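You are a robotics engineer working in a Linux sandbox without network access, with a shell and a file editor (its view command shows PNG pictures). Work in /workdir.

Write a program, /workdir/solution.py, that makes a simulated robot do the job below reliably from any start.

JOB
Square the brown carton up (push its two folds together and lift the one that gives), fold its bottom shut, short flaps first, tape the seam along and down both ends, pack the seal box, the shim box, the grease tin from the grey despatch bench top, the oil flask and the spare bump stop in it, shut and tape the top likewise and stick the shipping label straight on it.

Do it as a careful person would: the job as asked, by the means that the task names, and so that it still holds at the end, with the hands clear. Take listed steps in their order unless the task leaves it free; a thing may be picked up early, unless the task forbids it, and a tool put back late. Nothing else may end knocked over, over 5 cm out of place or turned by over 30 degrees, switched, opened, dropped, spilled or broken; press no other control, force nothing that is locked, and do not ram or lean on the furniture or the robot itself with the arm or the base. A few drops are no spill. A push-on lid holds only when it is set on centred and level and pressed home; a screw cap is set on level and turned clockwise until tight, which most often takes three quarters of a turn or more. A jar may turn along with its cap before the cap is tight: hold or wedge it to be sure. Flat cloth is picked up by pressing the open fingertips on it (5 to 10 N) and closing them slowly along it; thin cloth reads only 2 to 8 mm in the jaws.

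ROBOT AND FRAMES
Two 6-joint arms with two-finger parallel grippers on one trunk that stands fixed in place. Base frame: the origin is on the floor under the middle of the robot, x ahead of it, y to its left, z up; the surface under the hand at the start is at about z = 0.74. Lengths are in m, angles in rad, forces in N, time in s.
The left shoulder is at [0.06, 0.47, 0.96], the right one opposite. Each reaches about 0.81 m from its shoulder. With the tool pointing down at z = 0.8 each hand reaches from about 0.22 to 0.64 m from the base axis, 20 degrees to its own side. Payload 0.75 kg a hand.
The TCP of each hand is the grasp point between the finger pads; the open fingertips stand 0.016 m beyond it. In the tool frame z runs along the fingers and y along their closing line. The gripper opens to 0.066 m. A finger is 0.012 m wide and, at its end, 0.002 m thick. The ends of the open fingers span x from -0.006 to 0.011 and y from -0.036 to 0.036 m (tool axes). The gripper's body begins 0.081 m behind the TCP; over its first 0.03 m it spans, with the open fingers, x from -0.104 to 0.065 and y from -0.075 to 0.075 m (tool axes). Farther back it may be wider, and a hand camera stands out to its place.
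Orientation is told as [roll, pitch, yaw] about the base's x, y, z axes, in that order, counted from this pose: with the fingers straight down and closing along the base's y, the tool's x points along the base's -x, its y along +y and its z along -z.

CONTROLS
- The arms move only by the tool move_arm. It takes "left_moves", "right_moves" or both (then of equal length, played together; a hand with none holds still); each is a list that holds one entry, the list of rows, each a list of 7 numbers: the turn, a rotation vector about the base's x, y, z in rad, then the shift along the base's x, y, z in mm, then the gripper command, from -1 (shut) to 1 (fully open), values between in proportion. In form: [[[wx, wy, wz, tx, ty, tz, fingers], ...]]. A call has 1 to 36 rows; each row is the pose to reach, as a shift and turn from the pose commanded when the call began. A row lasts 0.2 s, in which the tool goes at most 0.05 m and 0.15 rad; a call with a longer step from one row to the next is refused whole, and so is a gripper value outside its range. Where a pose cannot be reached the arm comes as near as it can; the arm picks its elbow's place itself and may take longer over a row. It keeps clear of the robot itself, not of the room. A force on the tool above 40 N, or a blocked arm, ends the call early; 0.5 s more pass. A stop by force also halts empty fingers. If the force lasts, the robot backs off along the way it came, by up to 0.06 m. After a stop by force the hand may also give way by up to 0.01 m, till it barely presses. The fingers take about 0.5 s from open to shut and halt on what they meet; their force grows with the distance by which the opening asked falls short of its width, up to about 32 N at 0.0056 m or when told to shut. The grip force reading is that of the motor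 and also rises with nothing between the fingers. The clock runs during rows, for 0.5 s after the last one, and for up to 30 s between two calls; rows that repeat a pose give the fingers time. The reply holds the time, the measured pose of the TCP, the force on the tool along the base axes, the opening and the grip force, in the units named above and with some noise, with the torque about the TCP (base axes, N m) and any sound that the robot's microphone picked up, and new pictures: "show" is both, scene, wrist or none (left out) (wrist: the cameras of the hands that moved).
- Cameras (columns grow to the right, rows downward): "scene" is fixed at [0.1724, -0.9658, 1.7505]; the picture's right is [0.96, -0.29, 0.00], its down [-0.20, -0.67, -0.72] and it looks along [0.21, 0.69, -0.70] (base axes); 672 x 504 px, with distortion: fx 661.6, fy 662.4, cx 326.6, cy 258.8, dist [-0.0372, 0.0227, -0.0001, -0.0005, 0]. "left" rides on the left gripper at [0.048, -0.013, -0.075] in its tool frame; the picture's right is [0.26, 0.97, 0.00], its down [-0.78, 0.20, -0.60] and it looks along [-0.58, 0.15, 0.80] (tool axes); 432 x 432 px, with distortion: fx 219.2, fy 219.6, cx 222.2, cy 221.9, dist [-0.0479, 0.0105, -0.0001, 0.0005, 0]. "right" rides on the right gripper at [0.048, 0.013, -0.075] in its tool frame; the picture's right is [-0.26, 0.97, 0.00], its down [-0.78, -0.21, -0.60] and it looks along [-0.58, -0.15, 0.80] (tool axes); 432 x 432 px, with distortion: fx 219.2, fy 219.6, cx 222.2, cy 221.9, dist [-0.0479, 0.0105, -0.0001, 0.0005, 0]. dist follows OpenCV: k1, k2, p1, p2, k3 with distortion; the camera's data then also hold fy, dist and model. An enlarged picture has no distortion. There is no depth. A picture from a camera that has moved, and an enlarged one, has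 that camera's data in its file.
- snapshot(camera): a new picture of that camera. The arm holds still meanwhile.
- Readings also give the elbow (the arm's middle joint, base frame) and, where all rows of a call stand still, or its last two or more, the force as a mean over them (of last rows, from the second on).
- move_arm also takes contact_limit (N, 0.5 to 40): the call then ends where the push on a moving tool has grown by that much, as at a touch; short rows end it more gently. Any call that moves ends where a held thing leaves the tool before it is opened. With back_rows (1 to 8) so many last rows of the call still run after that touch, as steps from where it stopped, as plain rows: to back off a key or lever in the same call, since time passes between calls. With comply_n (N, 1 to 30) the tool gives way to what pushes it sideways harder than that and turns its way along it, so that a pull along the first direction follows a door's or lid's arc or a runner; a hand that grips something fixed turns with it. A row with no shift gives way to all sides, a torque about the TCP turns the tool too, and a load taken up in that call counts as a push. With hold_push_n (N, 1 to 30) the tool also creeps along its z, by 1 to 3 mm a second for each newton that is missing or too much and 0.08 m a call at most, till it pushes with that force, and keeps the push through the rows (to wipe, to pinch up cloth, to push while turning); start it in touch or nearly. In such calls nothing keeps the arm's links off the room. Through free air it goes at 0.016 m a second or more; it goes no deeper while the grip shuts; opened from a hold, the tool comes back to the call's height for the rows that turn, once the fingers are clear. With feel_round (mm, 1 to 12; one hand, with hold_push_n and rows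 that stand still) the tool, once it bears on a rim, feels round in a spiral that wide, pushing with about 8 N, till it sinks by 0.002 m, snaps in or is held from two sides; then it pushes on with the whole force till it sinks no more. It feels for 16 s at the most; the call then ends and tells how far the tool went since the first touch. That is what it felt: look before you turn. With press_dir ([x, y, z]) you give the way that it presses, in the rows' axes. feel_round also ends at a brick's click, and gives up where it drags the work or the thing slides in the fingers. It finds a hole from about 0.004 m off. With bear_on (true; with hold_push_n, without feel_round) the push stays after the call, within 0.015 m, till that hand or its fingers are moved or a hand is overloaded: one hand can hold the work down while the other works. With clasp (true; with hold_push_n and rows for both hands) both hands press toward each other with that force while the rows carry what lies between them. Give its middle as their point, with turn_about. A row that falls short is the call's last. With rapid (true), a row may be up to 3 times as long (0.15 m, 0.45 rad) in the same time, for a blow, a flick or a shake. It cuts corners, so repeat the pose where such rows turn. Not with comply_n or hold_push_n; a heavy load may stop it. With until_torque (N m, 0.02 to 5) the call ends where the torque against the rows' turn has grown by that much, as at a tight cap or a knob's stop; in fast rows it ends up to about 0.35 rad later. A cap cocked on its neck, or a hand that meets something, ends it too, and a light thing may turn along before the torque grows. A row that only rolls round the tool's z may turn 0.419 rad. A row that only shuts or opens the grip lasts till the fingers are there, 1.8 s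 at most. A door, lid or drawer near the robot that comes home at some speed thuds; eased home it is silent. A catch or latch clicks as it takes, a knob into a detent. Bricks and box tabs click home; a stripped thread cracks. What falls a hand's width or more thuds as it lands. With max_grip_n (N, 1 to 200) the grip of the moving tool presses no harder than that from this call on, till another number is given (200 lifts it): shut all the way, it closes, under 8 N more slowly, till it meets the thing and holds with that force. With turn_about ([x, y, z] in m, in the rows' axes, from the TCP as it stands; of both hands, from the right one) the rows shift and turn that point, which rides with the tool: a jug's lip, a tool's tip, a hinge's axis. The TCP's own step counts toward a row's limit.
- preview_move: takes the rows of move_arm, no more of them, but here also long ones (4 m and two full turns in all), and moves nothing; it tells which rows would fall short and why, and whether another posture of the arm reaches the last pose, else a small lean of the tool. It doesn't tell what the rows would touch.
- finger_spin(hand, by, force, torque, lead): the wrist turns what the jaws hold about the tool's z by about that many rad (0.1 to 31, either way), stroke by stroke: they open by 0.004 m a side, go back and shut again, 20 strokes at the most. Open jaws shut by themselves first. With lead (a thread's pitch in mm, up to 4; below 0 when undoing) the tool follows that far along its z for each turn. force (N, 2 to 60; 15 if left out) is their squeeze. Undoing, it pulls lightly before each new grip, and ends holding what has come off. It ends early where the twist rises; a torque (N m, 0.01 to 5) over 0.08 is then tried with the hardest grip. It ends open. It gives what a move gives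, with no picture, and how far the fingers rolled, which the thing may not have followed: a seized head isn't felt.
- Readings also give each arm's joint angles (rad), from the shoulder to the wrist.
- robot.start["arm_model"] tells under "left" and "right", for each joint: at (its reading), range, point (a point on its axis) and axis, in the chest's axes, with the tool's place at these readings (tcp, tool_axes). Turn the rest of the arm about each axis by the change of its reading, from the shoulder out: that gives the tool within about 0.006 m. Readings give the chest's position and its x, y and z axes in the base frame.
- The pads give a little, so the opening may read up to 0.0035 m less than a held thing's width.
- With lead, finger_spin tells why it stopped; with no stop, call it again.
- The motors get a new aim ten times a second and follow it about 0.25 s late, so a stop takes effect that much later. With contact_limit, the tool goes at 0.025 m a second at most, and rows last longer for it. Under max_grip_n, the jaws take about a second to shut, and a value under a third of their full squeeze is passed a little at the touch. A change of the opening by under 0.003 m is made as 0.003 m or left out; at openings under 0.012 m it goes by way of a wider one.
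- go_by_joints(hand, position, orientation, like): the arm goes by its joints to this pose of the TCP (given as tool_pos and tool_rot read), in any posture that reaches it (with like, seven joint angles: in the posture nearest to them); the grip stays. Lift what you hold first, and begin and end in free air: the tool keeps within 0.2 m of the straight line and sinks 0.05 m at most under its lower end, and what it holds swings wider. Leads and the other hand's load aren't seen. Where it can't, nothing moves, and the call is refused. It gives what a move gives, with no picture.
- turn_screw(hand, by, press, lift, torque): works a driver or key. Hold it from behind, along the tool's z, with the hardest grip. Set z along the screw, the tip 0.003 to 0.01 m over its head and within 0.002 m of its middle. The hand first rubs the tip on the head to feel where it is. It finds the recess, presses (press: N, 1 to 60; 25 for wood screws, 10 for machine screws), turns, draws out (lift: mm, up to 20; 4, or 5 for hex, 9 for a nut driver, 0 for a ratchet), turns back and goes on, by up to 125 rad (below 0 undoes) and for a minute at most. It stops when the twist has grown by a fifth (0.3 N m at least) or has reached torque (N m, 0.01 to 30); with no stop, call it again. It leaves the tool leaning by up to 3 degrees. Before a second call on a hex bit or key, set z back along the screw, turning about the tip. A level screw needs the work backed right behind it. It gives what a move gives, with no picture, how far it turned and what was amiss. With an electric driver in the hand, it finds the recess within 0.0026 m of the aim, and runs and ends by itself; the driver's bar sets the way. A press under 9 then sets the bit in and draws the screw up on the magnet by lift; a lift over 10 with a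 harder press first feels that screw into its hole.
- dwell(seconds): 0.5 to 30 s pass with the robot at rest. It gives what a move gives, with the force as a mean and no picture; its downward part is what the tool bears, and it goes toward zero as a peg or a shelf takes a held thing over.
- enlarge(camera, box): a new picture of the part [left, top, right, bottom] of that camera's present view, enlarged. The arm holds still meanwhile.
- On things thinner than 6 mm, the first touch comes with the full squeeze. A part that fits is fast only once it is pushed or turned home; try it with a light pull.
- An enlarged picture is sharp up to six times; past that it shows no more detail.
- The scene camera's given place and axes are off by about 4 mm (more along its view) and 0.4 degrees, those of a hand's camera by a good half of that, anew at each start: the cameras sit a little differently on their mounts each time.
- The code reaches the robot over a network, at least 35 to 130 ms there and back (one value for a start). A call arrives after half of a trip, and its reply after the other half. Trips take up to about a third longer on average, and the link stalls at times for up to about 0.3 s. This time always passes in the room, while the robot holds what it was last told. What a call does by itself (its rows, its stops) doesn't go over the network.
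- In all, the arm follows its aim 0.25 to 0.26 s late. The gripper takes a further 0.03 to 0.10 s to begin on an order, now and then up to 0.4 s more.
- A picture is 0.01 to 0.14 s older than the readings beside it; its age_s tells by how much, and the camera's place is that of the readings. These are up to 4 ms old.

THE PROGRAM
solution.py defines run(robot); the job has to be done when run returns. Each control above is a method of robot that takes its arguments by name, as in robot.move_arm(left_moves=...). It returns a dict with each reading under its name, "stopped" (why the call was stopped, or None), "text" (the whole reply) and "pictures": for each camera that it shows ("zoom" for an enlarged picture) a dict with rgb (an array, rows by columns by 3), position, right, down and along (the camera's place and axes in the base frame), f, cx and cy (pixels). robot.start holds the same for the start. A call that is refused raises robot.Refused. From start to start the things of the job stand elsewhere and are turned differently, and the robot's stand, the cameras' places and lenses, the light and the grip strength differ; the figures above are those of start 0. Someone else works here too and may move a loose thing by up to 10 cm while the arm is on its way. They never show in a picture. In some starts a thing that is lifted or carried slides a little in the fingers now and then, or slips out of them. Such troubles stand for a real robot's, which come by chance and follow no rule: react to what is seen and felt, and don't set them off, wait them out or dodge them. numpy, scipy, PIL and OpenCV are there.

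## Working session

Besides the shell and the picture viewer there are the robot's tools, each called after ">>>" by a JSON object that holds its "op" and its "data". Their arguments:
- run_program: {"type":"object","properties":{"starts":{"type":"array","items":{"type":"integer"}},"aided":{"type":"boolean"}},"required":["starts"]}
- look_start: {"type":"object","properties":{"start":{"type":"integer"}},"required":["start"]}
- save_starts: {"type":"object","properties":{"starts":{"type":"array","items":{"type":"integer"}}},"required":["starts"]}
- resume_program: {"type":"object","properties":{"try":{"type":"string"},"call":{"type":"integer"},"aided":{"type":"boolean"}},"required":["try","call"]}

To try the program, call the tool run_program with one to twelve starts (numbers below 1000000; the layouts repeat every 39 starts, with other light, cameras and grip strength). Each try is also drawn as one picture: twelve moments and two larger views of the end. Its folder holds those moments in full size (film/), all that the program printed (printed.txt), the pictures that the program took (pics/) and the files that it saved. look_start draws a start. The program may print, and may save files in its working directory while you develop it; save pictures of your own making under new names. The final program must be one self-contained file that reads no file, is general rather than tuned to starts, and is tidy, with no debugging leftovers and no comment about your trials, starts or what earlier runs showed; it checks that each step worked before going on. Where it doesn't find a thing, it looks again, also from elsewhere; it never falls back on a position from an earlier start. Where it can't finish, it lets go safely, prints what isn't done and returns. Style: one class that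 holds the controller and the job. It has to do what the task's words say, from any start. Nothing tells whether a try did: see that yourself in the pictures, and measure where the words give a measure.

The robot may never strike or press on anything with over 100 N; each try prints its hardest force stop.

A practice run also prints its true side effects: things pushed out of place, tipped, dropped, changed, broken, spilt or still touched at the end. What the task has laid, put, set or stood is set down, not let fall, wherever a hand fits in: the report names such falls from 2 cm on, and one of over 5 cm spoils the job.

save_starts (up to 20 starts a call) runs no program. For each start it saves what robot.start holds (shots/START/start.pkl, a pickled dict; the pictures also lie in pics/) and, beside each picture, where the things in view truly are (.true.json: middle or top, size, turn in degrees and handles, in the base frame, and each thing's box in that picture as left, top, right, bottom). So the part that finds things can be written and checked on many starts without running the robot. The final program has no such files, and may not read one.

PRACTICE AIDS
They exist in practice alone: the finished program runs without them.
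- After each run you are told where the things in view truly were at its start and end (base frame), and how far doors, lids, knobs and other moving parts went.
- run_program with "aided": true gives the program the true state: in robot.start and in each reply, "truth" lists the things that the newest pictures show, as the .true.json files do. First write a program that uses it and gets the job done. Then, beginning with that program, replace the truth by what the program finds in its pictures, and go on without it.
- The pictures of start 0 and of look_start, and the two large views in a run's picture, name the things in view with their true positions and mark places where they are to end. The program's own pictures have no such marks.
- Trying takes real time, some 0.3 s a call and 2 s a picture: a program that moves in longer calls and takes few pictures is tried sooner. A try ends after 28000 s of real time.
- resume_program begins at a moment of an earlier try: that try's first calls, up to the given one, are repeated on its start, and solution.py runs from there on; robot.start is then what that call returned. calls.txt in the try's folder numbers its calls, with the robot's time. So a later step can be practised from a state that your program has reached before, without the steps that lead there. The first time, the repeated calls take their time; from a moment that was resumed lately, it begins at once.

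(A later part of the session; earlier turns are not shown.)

```bash
cd /workdir && cat src/f_carton.py
```

```text
    # ------------------------------------------------------------ squaring the carton

    def left_fold(self):
        return self.carton @ inverse(lying(np.eye(4), self.corner))

    def crowding(self, frames, corner):
        """By how much, summed over these frames, the carton comes too near to what stands fast."""
        points = np.array([carton_points(frame, corner, self.flaps) for frame in frames])
        return sum(np.maximum(0.03 - block_gap(self.blocks[name], points).min(axis=1), 0).sum() for name in FIXTURES)

    def drag_way(self, aim):
        """The flat carton's way to where its left fold shall lie, turning early or late so as to keep clear."""
        middle = pose([(LENGTH + WIDTH) / 2, 0, 0])
        start = self.left_fold() @ middle
        change = difference(start, aim @ middle)
        ways = [[nudged(start, change * np.repeat([share**early, share ** (1 / early)], 3)) @ inverse(middle)
                 for share in np.linspace(0, 1, 9)] for early in (1, 2, 0.5)]
        return min(ways, key=lambda way: self.crowding([lying(fold, 0) for fold in way], 0))

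    def press_along(self, grip=1, **paths):
        """Presses the fingertips on a thing and draws it along their paths, leading on by as much as the arms trail."""
        press = {"hold_push_n": 6 / len(paths)}

        def over(end, height):
            return {hand: leaned(hand, shifted(path[end], height * Z)) for hand, path in paths.items()}

        self.travel(grip=dict.fromkeys(paths, grip), **over(0, 0.04))
        self.move(speed=0.05, free=paths, **{hand: shifted(path[0], 0.006 * Z) for hand, path in paths.items()})
        self.move(speed=0.015, rest=10, options=press, **{hand: path[0] for hand, path in paths.items()})
        first = {hand: self.offset(hand) for hand in paths}
        self.move(speed=0.06, spin=0.3, options=press, **{hand: path[1:] for hand, path in paths.items()})
        leads = {hand: (first[hand] - self.offset(hand)) * [1, 1, 0] for hand in paths}
        self.move(speed=0.04, options=press, **{hand: shifted(path[-1], leads[hand]) for hand, path in paths.items()})
        ways_up = {hand: [shifted(paths[hand][-1], 0.003 * Z), end] for hand, end in over(-1, 0.06).items()}
        self.move(speed=0.06, free=paths, **ways_up)

    def drag(self):
        """Slides the flat carton to the place for squaring, with both hands if the left one reaches it."""
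        aim = self.fold_place
        for slack in (0.006, 0.008, 0.012, 0.016, 0.02, 0.02, 0.025):
            if self.suits(partial(squaring, slide=self.slide), self.left_fold(), self.fold_place, slack):
                return
            way = self.drag_way(aim)
            paths = {"left": on_blank("left", way, 0.045), "right": on_blank("right", way, 0.33)}
            if min(-frame[2, 2] for frame in paths["left"]) < np.sin(55 * DEG):
                paths = {"right": on_blank("right", way, 0.21)}
                self.withdraw("left")
            self.press_along(**paths)
            self.note_carton(lying(way[-1], self.corner), self.corner, self.flaps)
            self.locate(corner=0.02, flaps=0.01)
            if "left" in paths:
                aim = beyond(aim, self.left_fold(), self.fold_place)
        raise Trouble("the flat carton could not be slid to its place")

    def open_blank(self, force):
        """Pushes the two folds together and lifts the right one, until the walls stay a little open."""
        fold = self.left_fold()
        margins = {dip: self.posture("left", at_left_fold(fold, 0, 0, dip * DEG))[1] for dip in range(55, 69)}
        steep = max(margins, key=lambda dip: (min(margins[dip], 0.12), dip))

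        def folds(degrees, push, gap=0.0, lift=0.0):
            dip, down = np.interp(degrees, [30, 70], [steep, 51]) * DEG, (lift == 0) * 3 * Z
            left, right = at_left_fold(fold, -gap, lift, dip), at_right_fold(fold, degrees * DEG, gap, lift)
            return dict(left=pressed("left", left, push * fold[:3, 0] - 2 * down),
                        right=pressed("right", right, -push * fold[:3, 0] - (degrees == 0) * down))

        self.travel(grip={"left": 1, "right": 1}, **folds(0, 0, 0.01, 0.06))
        self.move(free=SIDE, **folds(0, 0, 0.01, 0.012))
        self.settle(*SIDE)
        self.move(speed=0.015, **folds(0, 0, 0.01))
        self.move(speed=0.03, **folds(0, 8))
        flat = self.span()
        for degrees, share in ((5, 0.9), (8, 1), (18, 0.8), (30, 0.6)):
            self.move(speed=0.04, **folds(degrees, share * force))
        opened = self.span() < flat - 0.008
        for degrees, push in ((45, 6), (60, 4.5), (75, 3.5)) if opened else ():
            self.move(speed=0.05, **folds(degrees, push))
        end = 25 * opened
        self.move(speed=0.06, **folds(end, 0, 0, 0.002))
        self.move(speed=0.1, free=SIDE, **folds(end, 0, 0.03, 0.03))
        self.note_carton(lying(fold, (2 + 16 * opened) * DEG), (2 + 16 * opened) * DEG, self.flaps)
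        self.locate(corner=0.2, flaps=0.02)

    def overbend(self):
        """Pushes the walls over, well past square, so that they spring back to about square.

        Where they would lean on the feeder, the carton is first slid away from it.
        """
        fold, rest, dip = self.left_fold(), self.corner / DEG, 51 * DEG

        def arc(start, end, rise=0.0):
            degrees = np.linspace(start, end, 8)[1:]
            pushes = np.interp(degrees, [55, 92, 135], [0.006, -0.008, -0.022])
            lifts = np.interp(degrees, [30, 70, 88, 135], [0.003, 0, -0.012, -0.009]) + rise * (135 - degrees) / 45
            return [hooked(fold, *station) for station in zip(degrees * DEG, pushes, lifts)]

        self.travel(grip={"left": 1, "right": 1},
                    left=at_left_fold(fold, -0.02, 0.04, dip), right=hooked(fold, self.corner, -0.02, 0.05))
        self.move(free=SIDE, left=at_left_fold(fold, -0.012, 0.008, dip), right=hooked(fold, self.corner, -0.02))
        self.move(speed=0.015, left=[at_left_fold(fold, x, 0, dip) for x in (-0.008, 0.002)],
                  right=[hooked(fold, self.corner, push) for push in (-0.01, 0.004)])
        self.move(speed=0.08, right=arc(rest, 92))
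        places = [fold @ pose([x, y, 0]) for x in np.arange(0, 0.11, 0.02) for y in (0, -0.015)]
        fold = self.best_place(places, overbending)
        if fold is not places[0]:
            self.move(speed=0.04, left=at_left_fold(fold, 0.003, 0, dip), right=arc(rest, 92)[-1])
        away = [at_left_fold(fold, x, z, dip) for x, z in ((-0.02, 0.008), (-0.07, 0.08), (-0.14, 0.18))]
        self.move(free=["left"], left=away)
        self.move(speed=0.06, right=arc(92, 135))
        self.call("dwell", seconds=10)
        self.move(speed=0.08, right=arc(135, 90, 0.024))
        self.move(free=["right"], right=hooked(fold, 90 * DEG, -0.05, 0.07))
        self.note_carton(lying(fold, np.pi / 2), np.pi / 2, self.flaps)
        self.locate(corner=0.25, flaps=0.02)

    def square(self):
        for force in (14, 18, 14, 22):
            if self.corner < 10 * DEG:
                self.drag()
                self.open_blank(force)
            if 10 * DEG <= self.corner < 68 * DEG:
                self.overbend()
            if self.corner >= 68 * DEG:
                return
        raise Trouble("the carton does not stay square")

    # ------------------------------------------------------------ carrying the carton between both hands

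    def clasping(self, hand, way, spot, steepest):
        """The hand's roll and tilts along the carton's way that keep it best within reach and clear of things."""
        tilts, best = np.arange(-steepest, steepest + 1, 4) * DEG, (np.inf,)
        blocks = [block for name, block in self.blocks.items() if name != "carton"]
        for roll in (1, -1):
            costs, paths, before = np.zeros(len(tilts)), [[] for _ in tilts], None
            for k, frame in enumerate(way):
                gap = 0.025 if k in (0, len(way) - 1) else 0.0
                poses = [at_end_wall(hand, frame, spot, tilt, gap, roll) for tilt in tilts]
                joints, margins = map(np.array, zip(*[joints_for(hand, tool) for tool in poses]))
                middles, radii = map(np.array, zip(*[arm_balls(hand, angles) for angles in joints]))
                clear = np.min([block_gap(block, middles) - radii for block in blocks], axis=(0, 2))
                own = block_gap(carton_block(frame, np.pi / 2, self.flaps), middles + gap * SIDE[hand] * frame[:3, 0])
                own = (own - radii)[radii > 0.015].reshape(len(tilts), -1).min(axis=1)
                strides = 0 if before is None else ((joints[:, None] - before) ** 2).sum(axis=2)
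                steps = strides**2 + costs + 20 * (tilts[:, None] - tilts) ** 2
                costs = steps.min(axis=1) + 4 * tilts**2 + 100 * np.maximum(0.3 - margins, 0) ** 2
                costs += 2e4 * np.maximum(0.025 - clear, 0) ** 2 + 5e4 * np.maximum(0.006 - own, 0) ** 2
                paths, before = [paths[j] + [tilt] for j, tilt in zip(steps.argmin(axis=1), tilts)], joints
            best = min(best, (costs.min(), roll, paths[costs.argmin()]))
        return best[1:]

    def carry(self, way, spot, steepest):
        """Takes the carton along the way, clasped by its end walls between an open and a shut hand."""
        aloft = {lift: [shifted(frame, lift * Z) for frame in way[1:-1]] for lift in np.arange(0, 0.08, 0.015)}
        way = [way[0], *aloft[min(aloft, key=lambda lift: self.crowding(aloft[lift], np.pi / 2) + 0.1 * lift)], way[-1]]
        grips = {hand: self.clasping(hand, way, spot, steepest) for hand in SIDE}
        shut = min(SIDE, key=lambda hand: np.abs(grips[hand][1]).max())
        clasp = dict(hold_push_n=6, clasp=True)

        def path(hand, gap, force, skew):
            roll, tilts = grips[hand]
            target, gap = spot + skew * spot[1] * X, gap + 0.033 * abs(skew)
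            return [pressed(hand, at_end_wall(hand, frame, target, tilt, gap, roll), force * SIDE[hand] * frame[:3, 0])
                    for frame, tilt in zip(way, tilts)]

        def hands(part, gap=0.0, force=0.0, skew=0.0):
            return {hand: path(hand, gap, force, skew)[part] for hand in SIDE}

        def check():
            if abs(self.span() - LENGTH - 0.01) > 0.02:
                raise Trouble("the carton is not between the hands")

        skew = 1 / np.tan(self.corner)
        self.travel(grip={shut: -1, OTHER[shut]: 1}, **hands(0, 0.024, 0, skew))
        self.move(free=SIDE, **hands(0, 0.01, 0, skew))
        self.move(speed=0.02, rest=0, **hands(0, 0.002, 0, skew))
        self.move(speed=0.02, rest=0, **hands(0, 0, 8, skew / 2))
        self.move(rest=10, options=clasp, **hands(0, 0, 8))
        check()
        resting = {round(frame[2, 2]): frame for frame in way if np.abs(frame[2, :3]).max() > 0.999}
        self.postures = list(resting.values())
        self.blocks["carton"] = pose([*way[-1][:2, 3], TABLE]), np.array([0.17, 0.17, 0.27])
        self.move(speed=0.1, spin=0.5, rest=0, options=clasp, **hands(slice(1, -1), 0, 8))
        self.move(speed=0.02, options=clasp, **hands(-1, 0, 8))
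        check()
        self.move(speed=0.06, free=SIDE, **hands(-1, 0.024))

    def stand_up(self):
        """Stands the squared carton on its top flaps; the open tube slips from hands that tilt much."""
        if self.carton[2, 2] < 0.5:
            self.square()
            way = standing_up(self.carton, self.pack_place)
            self.carry(way, STANDING_SPOT, 12)
            self.note_carton(way[-1], (self.corner + np.pi / 2) / 2, self.flaps)
            self.locate(corner=0.15)

    def tow(self, way):
        """Draws the open carton over the bench by one of its long flaps."""
        angle = self.flaps[0]
        self.travel(grip={"left": 1, "right": 1}, **{hand: round_flap(hand, way[0], angle, 0.065) for hand in SIDE})
        self.move(speed=0.08, free=SIDE, **{hand: round_flap(hand, way[0], angle) for hand in SIDE})
        self.move(grip={"left": -1, "right": -1}, rest=6, options={"max_grip_n": 12})
        self.move(speed=0.06, spin=0.3,
                  **{hand: [round_flap(hand, frame, angle) for frame in way[1:]] for hand in SIDE})
        self.move(grip={"left": 0, "right": 0}, rest=3)
        self.move(free=SIDE, **{hand: self.back_off(hand, 0.065) for hand in SIDE})

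    def shift(self, work, place):
        """Slides the standing carton to the place for some work, unless it stands well enough.

        Each further go aims beyond the place by as much as the last one fell short.
        """
        aim = place = at_height(place, self.carton[2, 3] - TABLE)
        for slack in (0.006, 0.009, 0.013, 0.02, 0.025):
            half_shut = 15 * DEG < self.flaps[0] < 75 * DEG
            if self.suits(work, self.carton, place, 0.025 if half_shut else slack):
                return
            if half_shut:
                self.spread_long_flaps()
            way = [blend(self.carton, aim, share) for share in np.linspace(0, 1, 7)]
            if self.flaps[0] > 75 * DEG:
                self.press_along(**{hand: [on_lid(hand, frame) for frame in way] for hand in SIDE})
            else:
                self.tow(way)
            self.note_carton(place, self.corner, self.flaps)
            self.locate(flaps=0.03)
            aim = beyond(aim, self.carton, place)
        raise Trouble("the carton could not be set at its place")

    def turn_over(self):
        """Turns the carton from its open flaps onto its taped bottom."""
        if self.flaps[4] < 1:
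            if self.carton[2, 2] > 0.5:
                self.shift(packing, self.pack_place)
            way = turning_over(self.carton, shifted(self.pack_place, -0.005 * X))
            end = self.carton
            if end[2, 2] >= -0.5:
                self.carry(way, TURNING_SPOT, 28)
                end = way[-1]
            self.note_carton(end @ pose(axes=rot(X * np.pi)), np.pi / 2, np.r_[OPEN, SHUT])
        self.locate(corner=0.03, flaps=0.1)
        self.withdraw("right")

    # ------------------------------------------------------------ folding the flaps

    def spread_long_flaps(self):
        """Bends both long flaps a little outward, since they bar the short ones if they lean in at all."""
        begin = np.clip(max(self.flaps[0], self.flaps[2]) / DEG + 22, 20, 65)

        def hands(*stations):
            return {hand: np.squeeze([inside_long_flap(hand, self.carton, *station) for station in stations])
                    for hand in SIDE}

        self.travel(grip={"left": -1, "right": -1}, **hands((begin, 0.05)))
        self.move(speed=0.08, free=SIDE, **hands((begin, 0)))
        self.move(speed=0.05, rest=12, **hands((0, 0), (-32, 0)))
        self.move(speed=0.08, free=SIDE, **hands((12, 0), (12, 0.05)))
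        self.flaps[[0, 2]] = -12 * DEG
        self.locate(flaps=[0.1, 0.04, 0.1, 0.04])

    def fold_short_flaps(self):
        """Holds both short flaps far down in the carton for a while, so that they spring back to about level."""
        if self.barred or max(self.flaps[0], self.flaps[2]) > (-6 if self.flaps[4] > 1 else 8) * DEG:
            self.spread_long_flaps()
        begin = min(self.flaps[1], self.flaps[3], 60 * DEG) / DEG

        def hands(angles, press=0.0):
            return {hand: [pressed(hand, frame, bending(2 + SIDE[hand], self.carton, degrees, begin))
                           for degrees, frame in zip(angles, on_short_flap(hand, self.carton, angles, press))]
                    for hand in SIDE}

        self.travel(grip={"left": -1, "right": -1}, **{hand: path[0] for hand, path in hands([begin], -0.025).items()})
        self.move(free=SIDE, **hands([begin], -0.012))
        self.move(speed=0.04, **hands(np.linspace(begin, begin + 28, 4)))
        reached = [apply(on_short_flap(hand, self.carton, [begin + 28])[0], FINGERTIP) for hand in SIDE]
        self.barred = self.span() - np.linalg.norm(reached[0] - reached[1]) > 0.024
        if self.barred:
            raise Trouble("the short flaps do not give")
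        self.move(speed=0.06, **hands(np.linspace(begin + 28, 158, 14)))
        self.call("dwell", seconds=12)
        self.move(speed=0.08, **{hand: on_short_flap(hand, self.carton, np.linspace(150, 70, 7)) for hand in SIDE})
        self.move(free=SIDE, **{hand: self.raised(hand, 0.08) for hand in SIDE})
        self.flaps[[1, 3]] = 87 * DEG
        self.locate(flaps=[0.05, 0.02, 0.05, 0.02])

    def fold_long_flaps(self):
        """Folds both long flaps down and leaves the left hand holding them."""
        carton, begin = self.carton, min(self.flaps[0], self.flaps[2]) / DEG

        def hands(angles, press):
            return {hand: [pressed(hand, on_long_flap(hand, carton, degrees, press),
                                   bending(1 + SIDE[hand], carton, degrees, begin) * [1, 1, 0])
                           for degrees in angles] for hand in SIDE}

        self.travel(grip={"left": 1, "right": -1}, **{hand: path[0] for hand, path in hands([begin], -0.025).items()})
        self.move(free=SIDE, **hands([begin], -0.012))
        self.move(speed=0.03, **hands(np.linspace(begin, max(begin, 45), 5), 0.004))
        self.move(speed=0.035, **hands(np.linspace(max(begin, 45), 90, 6), 0.004))
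        self.move(speed=0.03, rest=2, left=pressed("left", on_long_flap("left", carton, 90, 0.003), -12 * Z))
        self.move(free=["right"], right=[self.back_off("right", 0.04), shifted(self.back_off("right", 0.1), 0.03 * Z)])
        self.note_carton(carton, self.corner, np.r_[SHUT, self.flaps[4:]])
        self.jammed = (self.tool("left") - on_long_flap("left", carton, 90))[2, 3] > 0.012
        if not self.jammed:
            self.locate(["right"], 0.03, 0.02)
        if self.jammed or self.flaps[[0, 2]].min() < 80 * DEG:
            raise Trouble("the long flaps do not lie flat")
```

```bash
cd /workdir && cat src/e_bench.py src/h_job.py src/z_run.py
```

```text
    # ------------------------------------------------------------ the bench and the places for the work

    def survey(self):
        """Finds the carton, the bench's edges, the leaflet's board and everything else."""
        views = self.overview()
        self.calibrate(views)
        maps, grid = self.above(views, ["card", "grey", "light"], TABLE, (0.12, -0.6), (0.85, 0.6), 0.004)
        top, step = np.maximum(maps["card"], maps["grey"]), [1, 1, 1, -1, -1, -1]
        self.near_edge = grid[np.convolve(top[:70, 25:200].mean(axis=1), step, "valid").argmax() + 3, 0, 0]
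        self.left_edge = grid[0, np.convolve(top[50:120, 190:].mean(axis=0), step, "valid").argmin() + 193, 1]
        far = np.s_[90:, :225]
        _, foot = match({name: maps[name][far] for name in maps}, grid[far], BOARD, np.arange(-15, 16, 2) * DEG)
        self.blocks["board"] = board(foot, 0.215)
        for name in THINGS:
            if self.find_near(name, views, pose([0.45, -0.6 if name == "tape gun" else 0.1, TABLE]), 0.38) is None:
                self.spot(name, views)
        del self.blocks["unseen"]

    def misfit(self, needs, names):
        """How much room the work lacks: at the arms' limits, and between these blocks and the arms or the carton."""
        middles, radii, margin = needs
        lacks = [0.02 - margin / 7]
        for name in names:
            gaps = block_gap(self.blocks[name], middles) - radii
            lacks += [0.02 - gaps[radii > 0].min(), 0.7 * (0.022 - gaps[radii == 0].min())]
        return np.linalg.norm(np.maximum(lacks, 0))

    def best_place(self, places, work):
        """The first of the places where the work has room and is within reach, else the one that lacks least."""
        best = np.inf, None
        for place in places:
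            misfit = self.misfit(work(place), FIXTURES)
            if misfit < best[0] - 0.001:
                best = misfit, place
            if misfit < 0.001:
                break
        return best[1]

    def suits(self, work, place, planned, slack):
        """Whether a place near the planned one is about as good for the work."""
        names = set(self.blocks) - {"bench", "carton"}
        near = np.abs(difference(place, planned) * [1, 1, 0, 0, 0, 0.2]).max() < 0.025 + 2 * slack
        return near and self.misfit(work(place), names) < self.misfit(work(planned), names) + slack

    def places_near(self, x, y, degrees, height, turns):
        """Frames on the bench about a wanted one, nearest first."""
        steps = product((0, 0.02, 0.04, -0.02, -0.04), np.arange(-0.18, 0.07, 0.02), turns)
        steps = sorted(steps, key=lambda step: np.linalg.norm(np.array(step) * [1.3, 1, 0.003]))
        return [standing(x + dx, y + dy, (degrees + turn) * DEG, height)
                for dx, dy, turn in steps if x + dx > self.near_edge + 0.085]

    def plan(self):
        """Chooses the places for squaring, taping and packing, and notes what part of the bench they take."""
        edge = self.near_edge
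        folds = self.places_near(max(0.36, edge + 0.11), 0.04, -90, 0, (0, 8, -8, 16, -16))
        self.fold_place, self.slide = self.best_place(product(folds, (0, 0.04, 0.08)), lambda choice: squaring(*choice))
        places = self.places_near(max(0.35, edge + 0.12), -0.1, -38, ON_END, (0, 8, -8, 16, -16, 24))
        self.work_place = self.best_place(places, taping)
        places = self.places_near(max(0.35, edge + 0.13), -0.05, -75, ON_END, (0, 6, -8, -16))
        self.pack_place = self.best_place(places, packing)
        points = [carton_points(lying(fold, 0.03), 0.03) for fold in self.drag_way(self.fold_place)]
        points += [carton_points(frame) for frame in standing_up(lying(self.fold_place, np.pi / 2), self.pack_place)]
        points += [carton_points(blend(self.pack_place, self.work_place, share)) for share in (0.3, 0.6)]
        middles, radii, _ = joined(squaring(self.fold_place, 0), taping(self.work_place), packing(self.pack_place),
                                   sweep([("left", on_blank("left", [self.fold_place], 0.045)[0])], points))
        low = middles[:, 2] - radii < TABLE + 0.05
        self.taken = middles[low, :2], np.maximum(radii[low], 0.005)

    def spare_room(self, name, place):
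        """How far an item at this place is from the part of the bench that the work takes."""
        middles, radii = self.taken
        frame, half = thing_block(name, place)
        return (block_gap((frame, half), np.c_[middles, np.full(len(radii), frame[2, 3])]) - radii).min()

    # ------------------------------------------------------------ items

    def merit(self, hand, frame, blocks):
        """How well a hand can get to a pose among blocks: its least gap or joint margin, in m, up to 12 mm."""
        joints, margin = self.posture(hand, frame)
        if margin < 0.05:
            return -1
        middles, radii = arm_balls(hand, joints_for(hand, frame)[0])
        gap = min((block_gap(block, middles) - radii).min() for block in blocks)
        ways_in = frame @ pose(-0.04 * Z), leaned(hand, shifted(frame, 0.06 * Z))
        over = min(self.posture(hand, way, joints)[1] for way in ways_in)
        return min(gap, (margin - 0.05) / 24, over / 5, 0.012) if over > 0 else -1

    def around(self, name, **instead):
        """The blocks round a thing; the hands' fingertips may come down to the bench and to flat card."""
        blocks = {**self.blocks, **instead}
        flat = ["bench", "carton"] if min(blocks["carton"][1]) < 0.01 else ["bench"]
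        return [(shifted(frame, -0.01 * Z) if other in flat else frame, half)
                for other, (frame, half) in blocks.items() if other != name]

    def grasps(self, name, hand, place, leans, blocks):
        """Usable tool poses round an item at this place, the most fitting first. Round items sit deep in the jaws."""
        length, width, height, _ = THINGS[name]
        depth = 0.009 if length == width else 0.003
        middle = np.array([-0.008 * (name == "oil flask"), 0, height / 2 + depth / 3])
        home = bearing(place[:3, 3] - shoulder(hand)) - bearing(place[:, 0])
        turns = home + np.arange(0, 360, 20) * DEG if length == width else np.array([0, np.pi])
        found = []
        for lean, tilt, turn in product(leans, (0, 12, -12) if length != width else [0], turns):
            grasp = pose(middle, rot(Z * turn) @ hand_axes(lean, tilt)) @ pose(depth * Z - FINGERTIP)
            merit = self.merit(hand, place @ grasp, blocks)
            if merit > -0.002:
                found.append((merit - 2e-4 * (abs(lean - leans[0]) + abs(tilt)) - 1e-3 * abs(wrap(turn - home)), grasp))
        return [grasp for _, grasp in sorted(found, key=lambda entry: -entry[0])]

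    def packing_grasps(self, name, place, offsets=(0, 10, -10, 20, -20)):
        """Grasps by which an item can be set level into the carton when that stands ready for packing."""
        blocks = self.around(name, carton=carton_block(self.pack_place, np.pi / 2, np.r_[OPEN, SHUT]))
        return self.grasps(name, "left", place, SLOTS[name][1] + np.array(offsets), blocks)

    def unmoved(self, name, hand):
        """Whether the hand's camera shows a thing about where it was; if not, it is looked for."""
        place = self.places[name]
        if self.find_near(name, [self.picture(hand)], place, 0.02, 10, 0.38) is None:
            self.spot(name)
            return False
        return np.abs(difference(place, self.places[name]) * [1, 1, 0, 0, 0, 0.07]).max() < 0.009

    def pick(self, name, hand, choose, force):
        """Grips a thing by the grasp that choose gives for its place, with looks on the way down; gives that grasp."""
        for _ in range(5):
            grasp = choose(self.places[name])
            self.travel(grip={hand: 1}, **{hand: leaned(hand, self.places[name] @ grasp @ pose(-0.09 * Z))})
            if self.unmoved(name, hand):
                self.move(free=[hand], **{hand: self.places[name] @ grasp @ pose(-0.04 * Z)})
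                self.settle(hand)
                if self.unmoved(name, hand):
                    break
        else:
            raise Trouble(f"the {name} is not where it was seen")
        self.move(speed=0.05, **{hand: [self.places[name] @ grasp @ pose(-back * Z) for back in (0.035, 0)]})
        if self.offset(hand)[2] > 0.008:
            raise Trouble(f"a finger came down on the {name}")
        self.move(grip={hand: -1}, rest=7, options={"max_grip_n": force})
        self.held[hand] = name, inverse(self.tool(hand)) @ self.places[name]
        del self.blocks[name]
        return grasp

    def holds(self, hand):
        """Whether the jaws stand at the width of what they should hold."""
        name = self.held[hand][0]
        return -0.011 < self.opening(hand) - {"tape gun": 0.026, "label": 0}.get(name, 2 * THINGS[name][1]) < 0.005

    def take_item(self, name, hand, choose):
        """Picks an item up, after a look at how it sits between the fingers."""
        self.pick(name, hand, choose, 10)
        meant = self.held[hand][1]
        place = self.find_near(name, [self.picture(hand)], self.places[name], 0.02, 20, 0.42)
        self.blocks.pop(name, None)
        if place is not None:
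            self.held[hand] = name, inverse(self.tool(hand)) @ place
        if not self.holds(hand) or np.linalg.norm((self.held[hand][1] - meant)[:3, 3]) > 0.015:
            self.release(hand)
            raise Trouble(f"the {name} was not gripped properly")
        self.move(speed=0.1, free=[hand], **{hand: self.raised(hand, 0.07)})

    def release(self, hand, gap=0.008):
        """Opens the jaws a little, and notes where the thing now stands."""
        name, frame = self.held.pop(hand)
        place = self.tool(hand) @ frame
        self.places[name] = standing(*place[:2, 3], bearing(place[:, 0]), 0)
        self.blocks[name] = thing_block(name, self.places[name])
        self.move(grip={hand: min(1.0, (self.opening(hand) + gap + 0.002) / 0.033 - 1)}, rest=3)

    def set_down(self, hand, place):
        """Sets what the hand holds down on the bench."""
        name, frame = self.held[hand]
        target = shifted(place @ inverse(frame), 0.001 * Z)
        self.travel(**{hand: leaned(hand, shifted(target, 0.07 * Z))})
        self.move(free=[hand], **{hand: shifted(target, 0.02 * Z)})
        self.move(speed=0.02, **{hand: target})
        if not self.holds(hand):
            raise Trouble(f"the {name} slipped out")
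        self.release(hand, 0.016)
        self.move(free=[hand], speed=0.1, **{hand: self.back_and_up(hand, 0.04, 0.05)})

    def ready(self, name, place):
        return self.spare_room(name, place) > 0.015 and len(self.packing_grasps(name, place)) > 0

    def parking(self, name, hand, grasp, final=True):
        """A free place for an item in this grasp: out of the work's way if final, else just nearer to the left arm."""
        size, blocks = THINGS[name][0], self.around(name)
        low, high = (max(self.near_edge, 0.2) + size + 0.01, -0.2), (0.66, self.left_edge - size - 0.005)
        spots = level_grid(low, high, 0.02, TABLE).reshape(-1, 3)
        others = [block for other, block in self.blocks.items() if other not in (name, "bench")]
        free = np.min([block_gap(block, spots + 0.01 * Z) for block in others], axis=0) - size
        away = (np.linalg.norm(spots[:, None, :2] - self.taken[0], axis=2) - self.taken[1]).min(axis=1) - size
        far = np.linalg.norm((spots - shoulder("left"))[:, :2], axis=1)
        now = np.linalg.norm((self.places[name][:3, 3] - shoulder("left"))[:2])
        usable = (free > 0.012) & (away > 0.005 if final else far < now - 0.06)
        worth = np.minimum(free, 0.035) + final * np.minimum(away, 0.04) - (0.1 if final else 1) * np.abs(far - 0.35)
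        for k in sorted(np.nonzero(usable)[0], key=lambda k: -worth[k])[:60]:
            home = bearing(spots[k] - shoulder(hand)) - bearing(-grasp[:, 0])
            for turn in (0, 0.7, -0.7, 1.5, -1.5, 2.3, -2.3):
                place = standing(*spots[k, :2], home + turn, 0)
                if self.merit(hand, place @ grasp, blocks) > 0.006 and (not final or self.ready(name, place)):
                    return place
        return None

    def park(self, name):
        """Moves an item out of the work's way, or at least towards the left arm."""
        self.spot(name)
        if self.ready(name, self.places[name]):
            return
        leans = {"left": [SLOTS[name][1], 10, 25, 40, 50, -20], "right": [45, 30, 15, 0]}
        for final, hand in product((True, False), SIDE):
            for grasp in self.grasps(name, hand, self.places[name], leans[hand], self.around(name))[:4]:
                place = self.parking(name, hand, grasp, final)
                if place is not None:
                    self.withdraw(OTHER[hand])
                    self.take_item(name, hand, lambda seen: self.checked(name, hand, seen, grasp))
                    return self.set_down(hand, place)
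        self.draw_out(name)

    def draw_out(self, name):
        """Draws an item that is hemmed in or too far off a little way over the bench, by a fingertip on its top."""
        place, balls = self.places[name], np.array(thing_balls(name))
        others = [block for other, block in self.blocks.items() if other not in (name, "bench")]

        def worth(step):
            middles = apply(place, balls[:, :3]) + np.array([0.2, 0.5, 1])[:, None, None] * step
            gaps = np.min([block_gap(block, middles) - balls[:, 3] for block in others], axis=(0, 2))
            inside = min(middles[-1, :, 0].min() - self.near_edge, self.left_edge - middles[-1, :, 1].max()) - 0.035
            far = np.linalg.norm(middles[-1].mean(axis=0) - shoulder("left"))
            return np.minimum(gaps, 0.03).sum() + 10 * min(inside, 0) - 0.2 * far

        step = max((0.05 * heading(angle) for angle in np.arange(0, 360, 15) * DEG), key=worth)
        top = apply(place, (THINGS[name][2] + 0.001) * Z)
        for hand, dip, aside in product(SIDE, (80, 65, 50), (0, 0.6, -0.6)):
            touch = tip_pose(top, slope(heading(bearing(top - shoulder(hand)) + aside), dip * DEG), -Z)
            if min(self.merit(hand, frame, self.around(name)) for frame in (touch, shifted(touch, step))) > 0:
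                self.withdraw(OTHER[hand])
                self.press_along(grip=-1, **{hand: [touch, shifted(touch, step)]})
                self.places[name] = shifted(place, step)
                self.spot(name)
                return
        raise Trouble(f"there is no way to move the {name} aside")

    def checked(self, name, hand, place, grasp):
        if self.merit(hand, place @ grasp, self.around(name)) < -0.006:
            raise Trouble(f"the {name} cannot be gripped as planned")
        return grasp

    def clear_bench(self):
        """Moves aside the items that are in the work's way or that could not be packed from where they are."""
        for _ in range(4):
            names = [name for name in SLOTS if not self.ready(name, self.places[name])]
            for name in sorted(names, key=lambda name: -self.places[name][1, 3]):
                with suppress(Trouble):
                    self.attempt(self.park, name, tries=1)
        for name in SLOTS:
            if self.spare_room(name, self.places[name]) < 0:
                raise Trouble(f"the {name} is still in the way")

    # ------------------------------------------------------------ packing and labelling

    def pack(self, name):
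        """Sets an item down at its place in the carton."""

        def choose(place):
            for grasp in self.packing_grasps(name, place):
                return grasp
            raise Trouble(f"the {name} cannot be gripped for packing")

        if self.packed(name):
            print(f"The {name} slipped out of the fingers into the carton.")
            return
        self.spot(name)
        for _ in range(3):
            if not self.packing_grasps(name, self.places[name]):
                self.park(name)
        self.take_item(name, "left", choose)
        way = into_slot(self.carton, name, self.held["left"][1])
        over = leaned("left", way[0])
        self.travel(left=over)
        for end in (2, 4, 6):
            self.move(speed=0.06, left=way[max(end - 2, 1):end])
            if self.offset("left")[2] > 0.013:
                self.move(speed=0.08, free=["left"], left=way[end - 2:0:-1] + [over])
                self.locate(["left"], 0.02, 0.1)
                raise Trouble("the hand came down on a flap")
        self.move(speed=0.025, left=way[6:])
        if not self.holds("left"):
            raise Trouble(f"the {name} slipped out")
        self.release("left")
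        self.move(speed=0.08, free=["left"], left=[shifted(way[-1], 0.12 * Z), over])
        self.locate(["left"], 0.02, 0.05)
        if not self.packed(name):
            raise Trouble(f"the {name} is not in the carton")
        del self.blocks[name]

    def packed(self, name):
        return (np.abs(apply(inverse(self.carton), self.places[name][:3, 3])[:2]) < [LENGTH / 2, WIDTH / 2]).all()

    def take_label(self):
        """Peels the label off its feeder, with the hand swung so that the arm reaches both feeder and carton."""
        label = self.spot("label")
        places = [slid(self.carton, [x, y, turn])
                  for y in np.arange(0, -0.1, -0.03) for x, turn in ((0, 0), (0, 0.2), (-0.02, -0.2))]
        choices = product(places, sorted(range(-45, 41, 5), key=abs))
        place, self.label_swing = self.best_place(choices, lambda choice: labelling(label, choice[1], choice[0]))
        self.shift(partial(labelling, label, self.label_swing), place)
        self.withdraw("right")
        label = self.spot("label")
        way = peeling(label, self.label_swing)
        self.travel(grip={"left": -0.3}, left=way[0])
        self.settle("left")
        self.move(speed=0.05, free=["left"], left=way[1])
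        self.settle("left")
        self.move(grip={"left": -1}, rest=5, options={"max_grip_n": 200})
        self.move(speed=0.04, left=way[2:])
        self.move(free=["left"], left=self.raised("left", 0.12))
        if self.find_near("label", [self.picture("scene")], label, 0.01, 10) is not None:
            raise Trouble("the label did not come off its feeder")
        self.held["left"] = "label", inverse(way[1]) @ label

    def dab(self, x, y):
        """Presses the right fingertips on a spot of the label."""
        self.move(speed=0.06, free=["right"], right=[self.raised("right", 0.025), dabbing(self.carton, x, y, 0.012)])
        self.move(speed=0.025, right=dabbing(self.carton, x, y, -0.008))

    def lay_label(self):
        """Lays the label along the carton's top, and lets it go once the right hand has pressed its far end on."""
        way = laying(self.carton, self.label_swing)
        self.travel(left=way[0])
        self.settle("left")
        self.move(speed=0.04, left=way[1:5])
        del self.held["left"]
        self.travel(grip={"right": -1}, right=dabbing(self.carton, 0.04, 0, 0.03))
        self.dab(0.035, 0)
        self.move(grip={"left": -0.7}, rest=3)
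        self.move(speed=0.03, left=way[5])
        self.move(free=["left"], left=way[6])

    def label_turn(self):
        """By how many degrees the label on the carton's top is askew, or None if it is not there."""
        middle, views = apply(self.carton, [0, LABEL_Y, ON_END]), self.views_of(self.carton[:3, 3], SIDE)
        maps, grid = self.above(views, ["light"], middle[2], middle[:2] - 0.11, middle[:2] + 0.11, 0.0015)
        angles = bearing(self.carton[:, 0]) + np.arange(-44, 45, 2) * DEG
        score, frame = match(maps, grid, THINGS["label"][3][:2], angles)
        if score < 0.25 or np.linalg.norm(frame[:3, 3] - middle) > 0.04:
            return None
        return (bearing(frame[:, 0]) - bearing(self.carton[:, 0])) / DEG

    def label(self):
        """Sticks the label on the carton's top and presses it down all over."""
        if "left" not in self.held and self.label_turn() is None:
            self.take_label()
        if "left" in self.held:
            self.lay_label()
        self.travel(grip={"right": -1}, right=dabbing(self.carton, 0.04, 0, 0.03))
        for x, y in product((0.04, 0.012, -0.016, -0.044), (0, 0.024, -0.024)):
            self.dab(x, y)
        self.move(free=["right"], right=self.raised("right", 0.08))
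        self.locate(corner=0.02, flaps=0.01)
        turn = self.label_turn()
        if turn is None:
            raise Trouble("the label is not on the carton")
        if abs(turn) > 8:
            print(f"The label is {abs(turn):.0f} degrees askew.")

    # ------------------------------------------------------------ the job

    def let_go(self, keep=None):
        """Gets both hands free, and empty but for the thing to keep."""
        for hand in SIDE:
            if hand in self.held and not self.holds(hand):
                self.release(hand, 0.066)
            if hand not in self.held and self.grip[hand] < -0.9:
                self.move(grip={hand: -0.5}, rest=3)
        for hand in SIDE:
            start = self.goal[hand] if hand in self.held else self.back_off(hand, 0.015)
            with suppress(Trouble):
                self.move(speed=0.06, free=[hand], **{hand: [start, leaned(hand, shifted(start, 0.06 * Z))]})
        for hand, (name, _) in list(self.held.items()):
            if name == "tape gun":
                self.return_gun()
            elif name != keep:
                self.set_down(hand, self.places[name])

    def recover(self):
        """Lets go after a step went wrong, and looks how the carton now stands."""
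        self.let_go(keep="label")
        if "carton" in self.blocks:
            self.locate(corner=0.2, flaps=0.3)
        self.upset = False

    def attempt(self, step, *arguments, tries=4):
        """Does a step, and begins it anew if it goes wrong."""
        for count in range(1, tries + 1):
            try:
                if self.upset:
                    self.recover()
                return step(*arguments)
            except Trouble as trouble:
                self.note_trouble(trouble)
                if count == tries:
                    raise

    def note_trouble(self, trouble):
        print(f"At {self.state['time_s']:.0f} s: {trouble}.")
        self.upset = True

    def prepare(self):
        self.survey()
        self.plan()

    def steps(self):
        return [("find the things", self.prepare),
                ("make room on the bench", self.clear_bench),
                ("square the carton up", self.square),
                ("stand it up", self.stand_up),
                ("fold the bottom's short flaps", self.fold_short_flaps),
                ("shut and tape the bottom", self.seal),
                ("turn the carton over", self.turn_over),
                *[(f"pack the {name}", self.pack, name) for name in SLOTS],
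                ("fold the top's short flaps", self.fold_short_flaps),
                ("shut and tape the top", self.seal),
                ("stick the label on", self.label)]

    def work(self):
        """Does the steps in turn, tells what could not be done and takes the hands away."""
        left_to_do = self.steps()
        try:
            while left_to_do:
                self.attempt(*left_to_do[0][1:])
                del left_to_do[0]
            print("The carton is packed, taped and labelled.")
        except Exception as failure:
            print(f"Giving up ({failure!r}). Not done:", "; ".join(step[0] for step in left_to_do))
            with suppress(Trouble):
                self.let_go()
        for hand in [*SIDE, *SIDE]:
            with suppress(Trouble):
                self.withdraw(hand)


def run(robot):
    Packer(robot).work()
```

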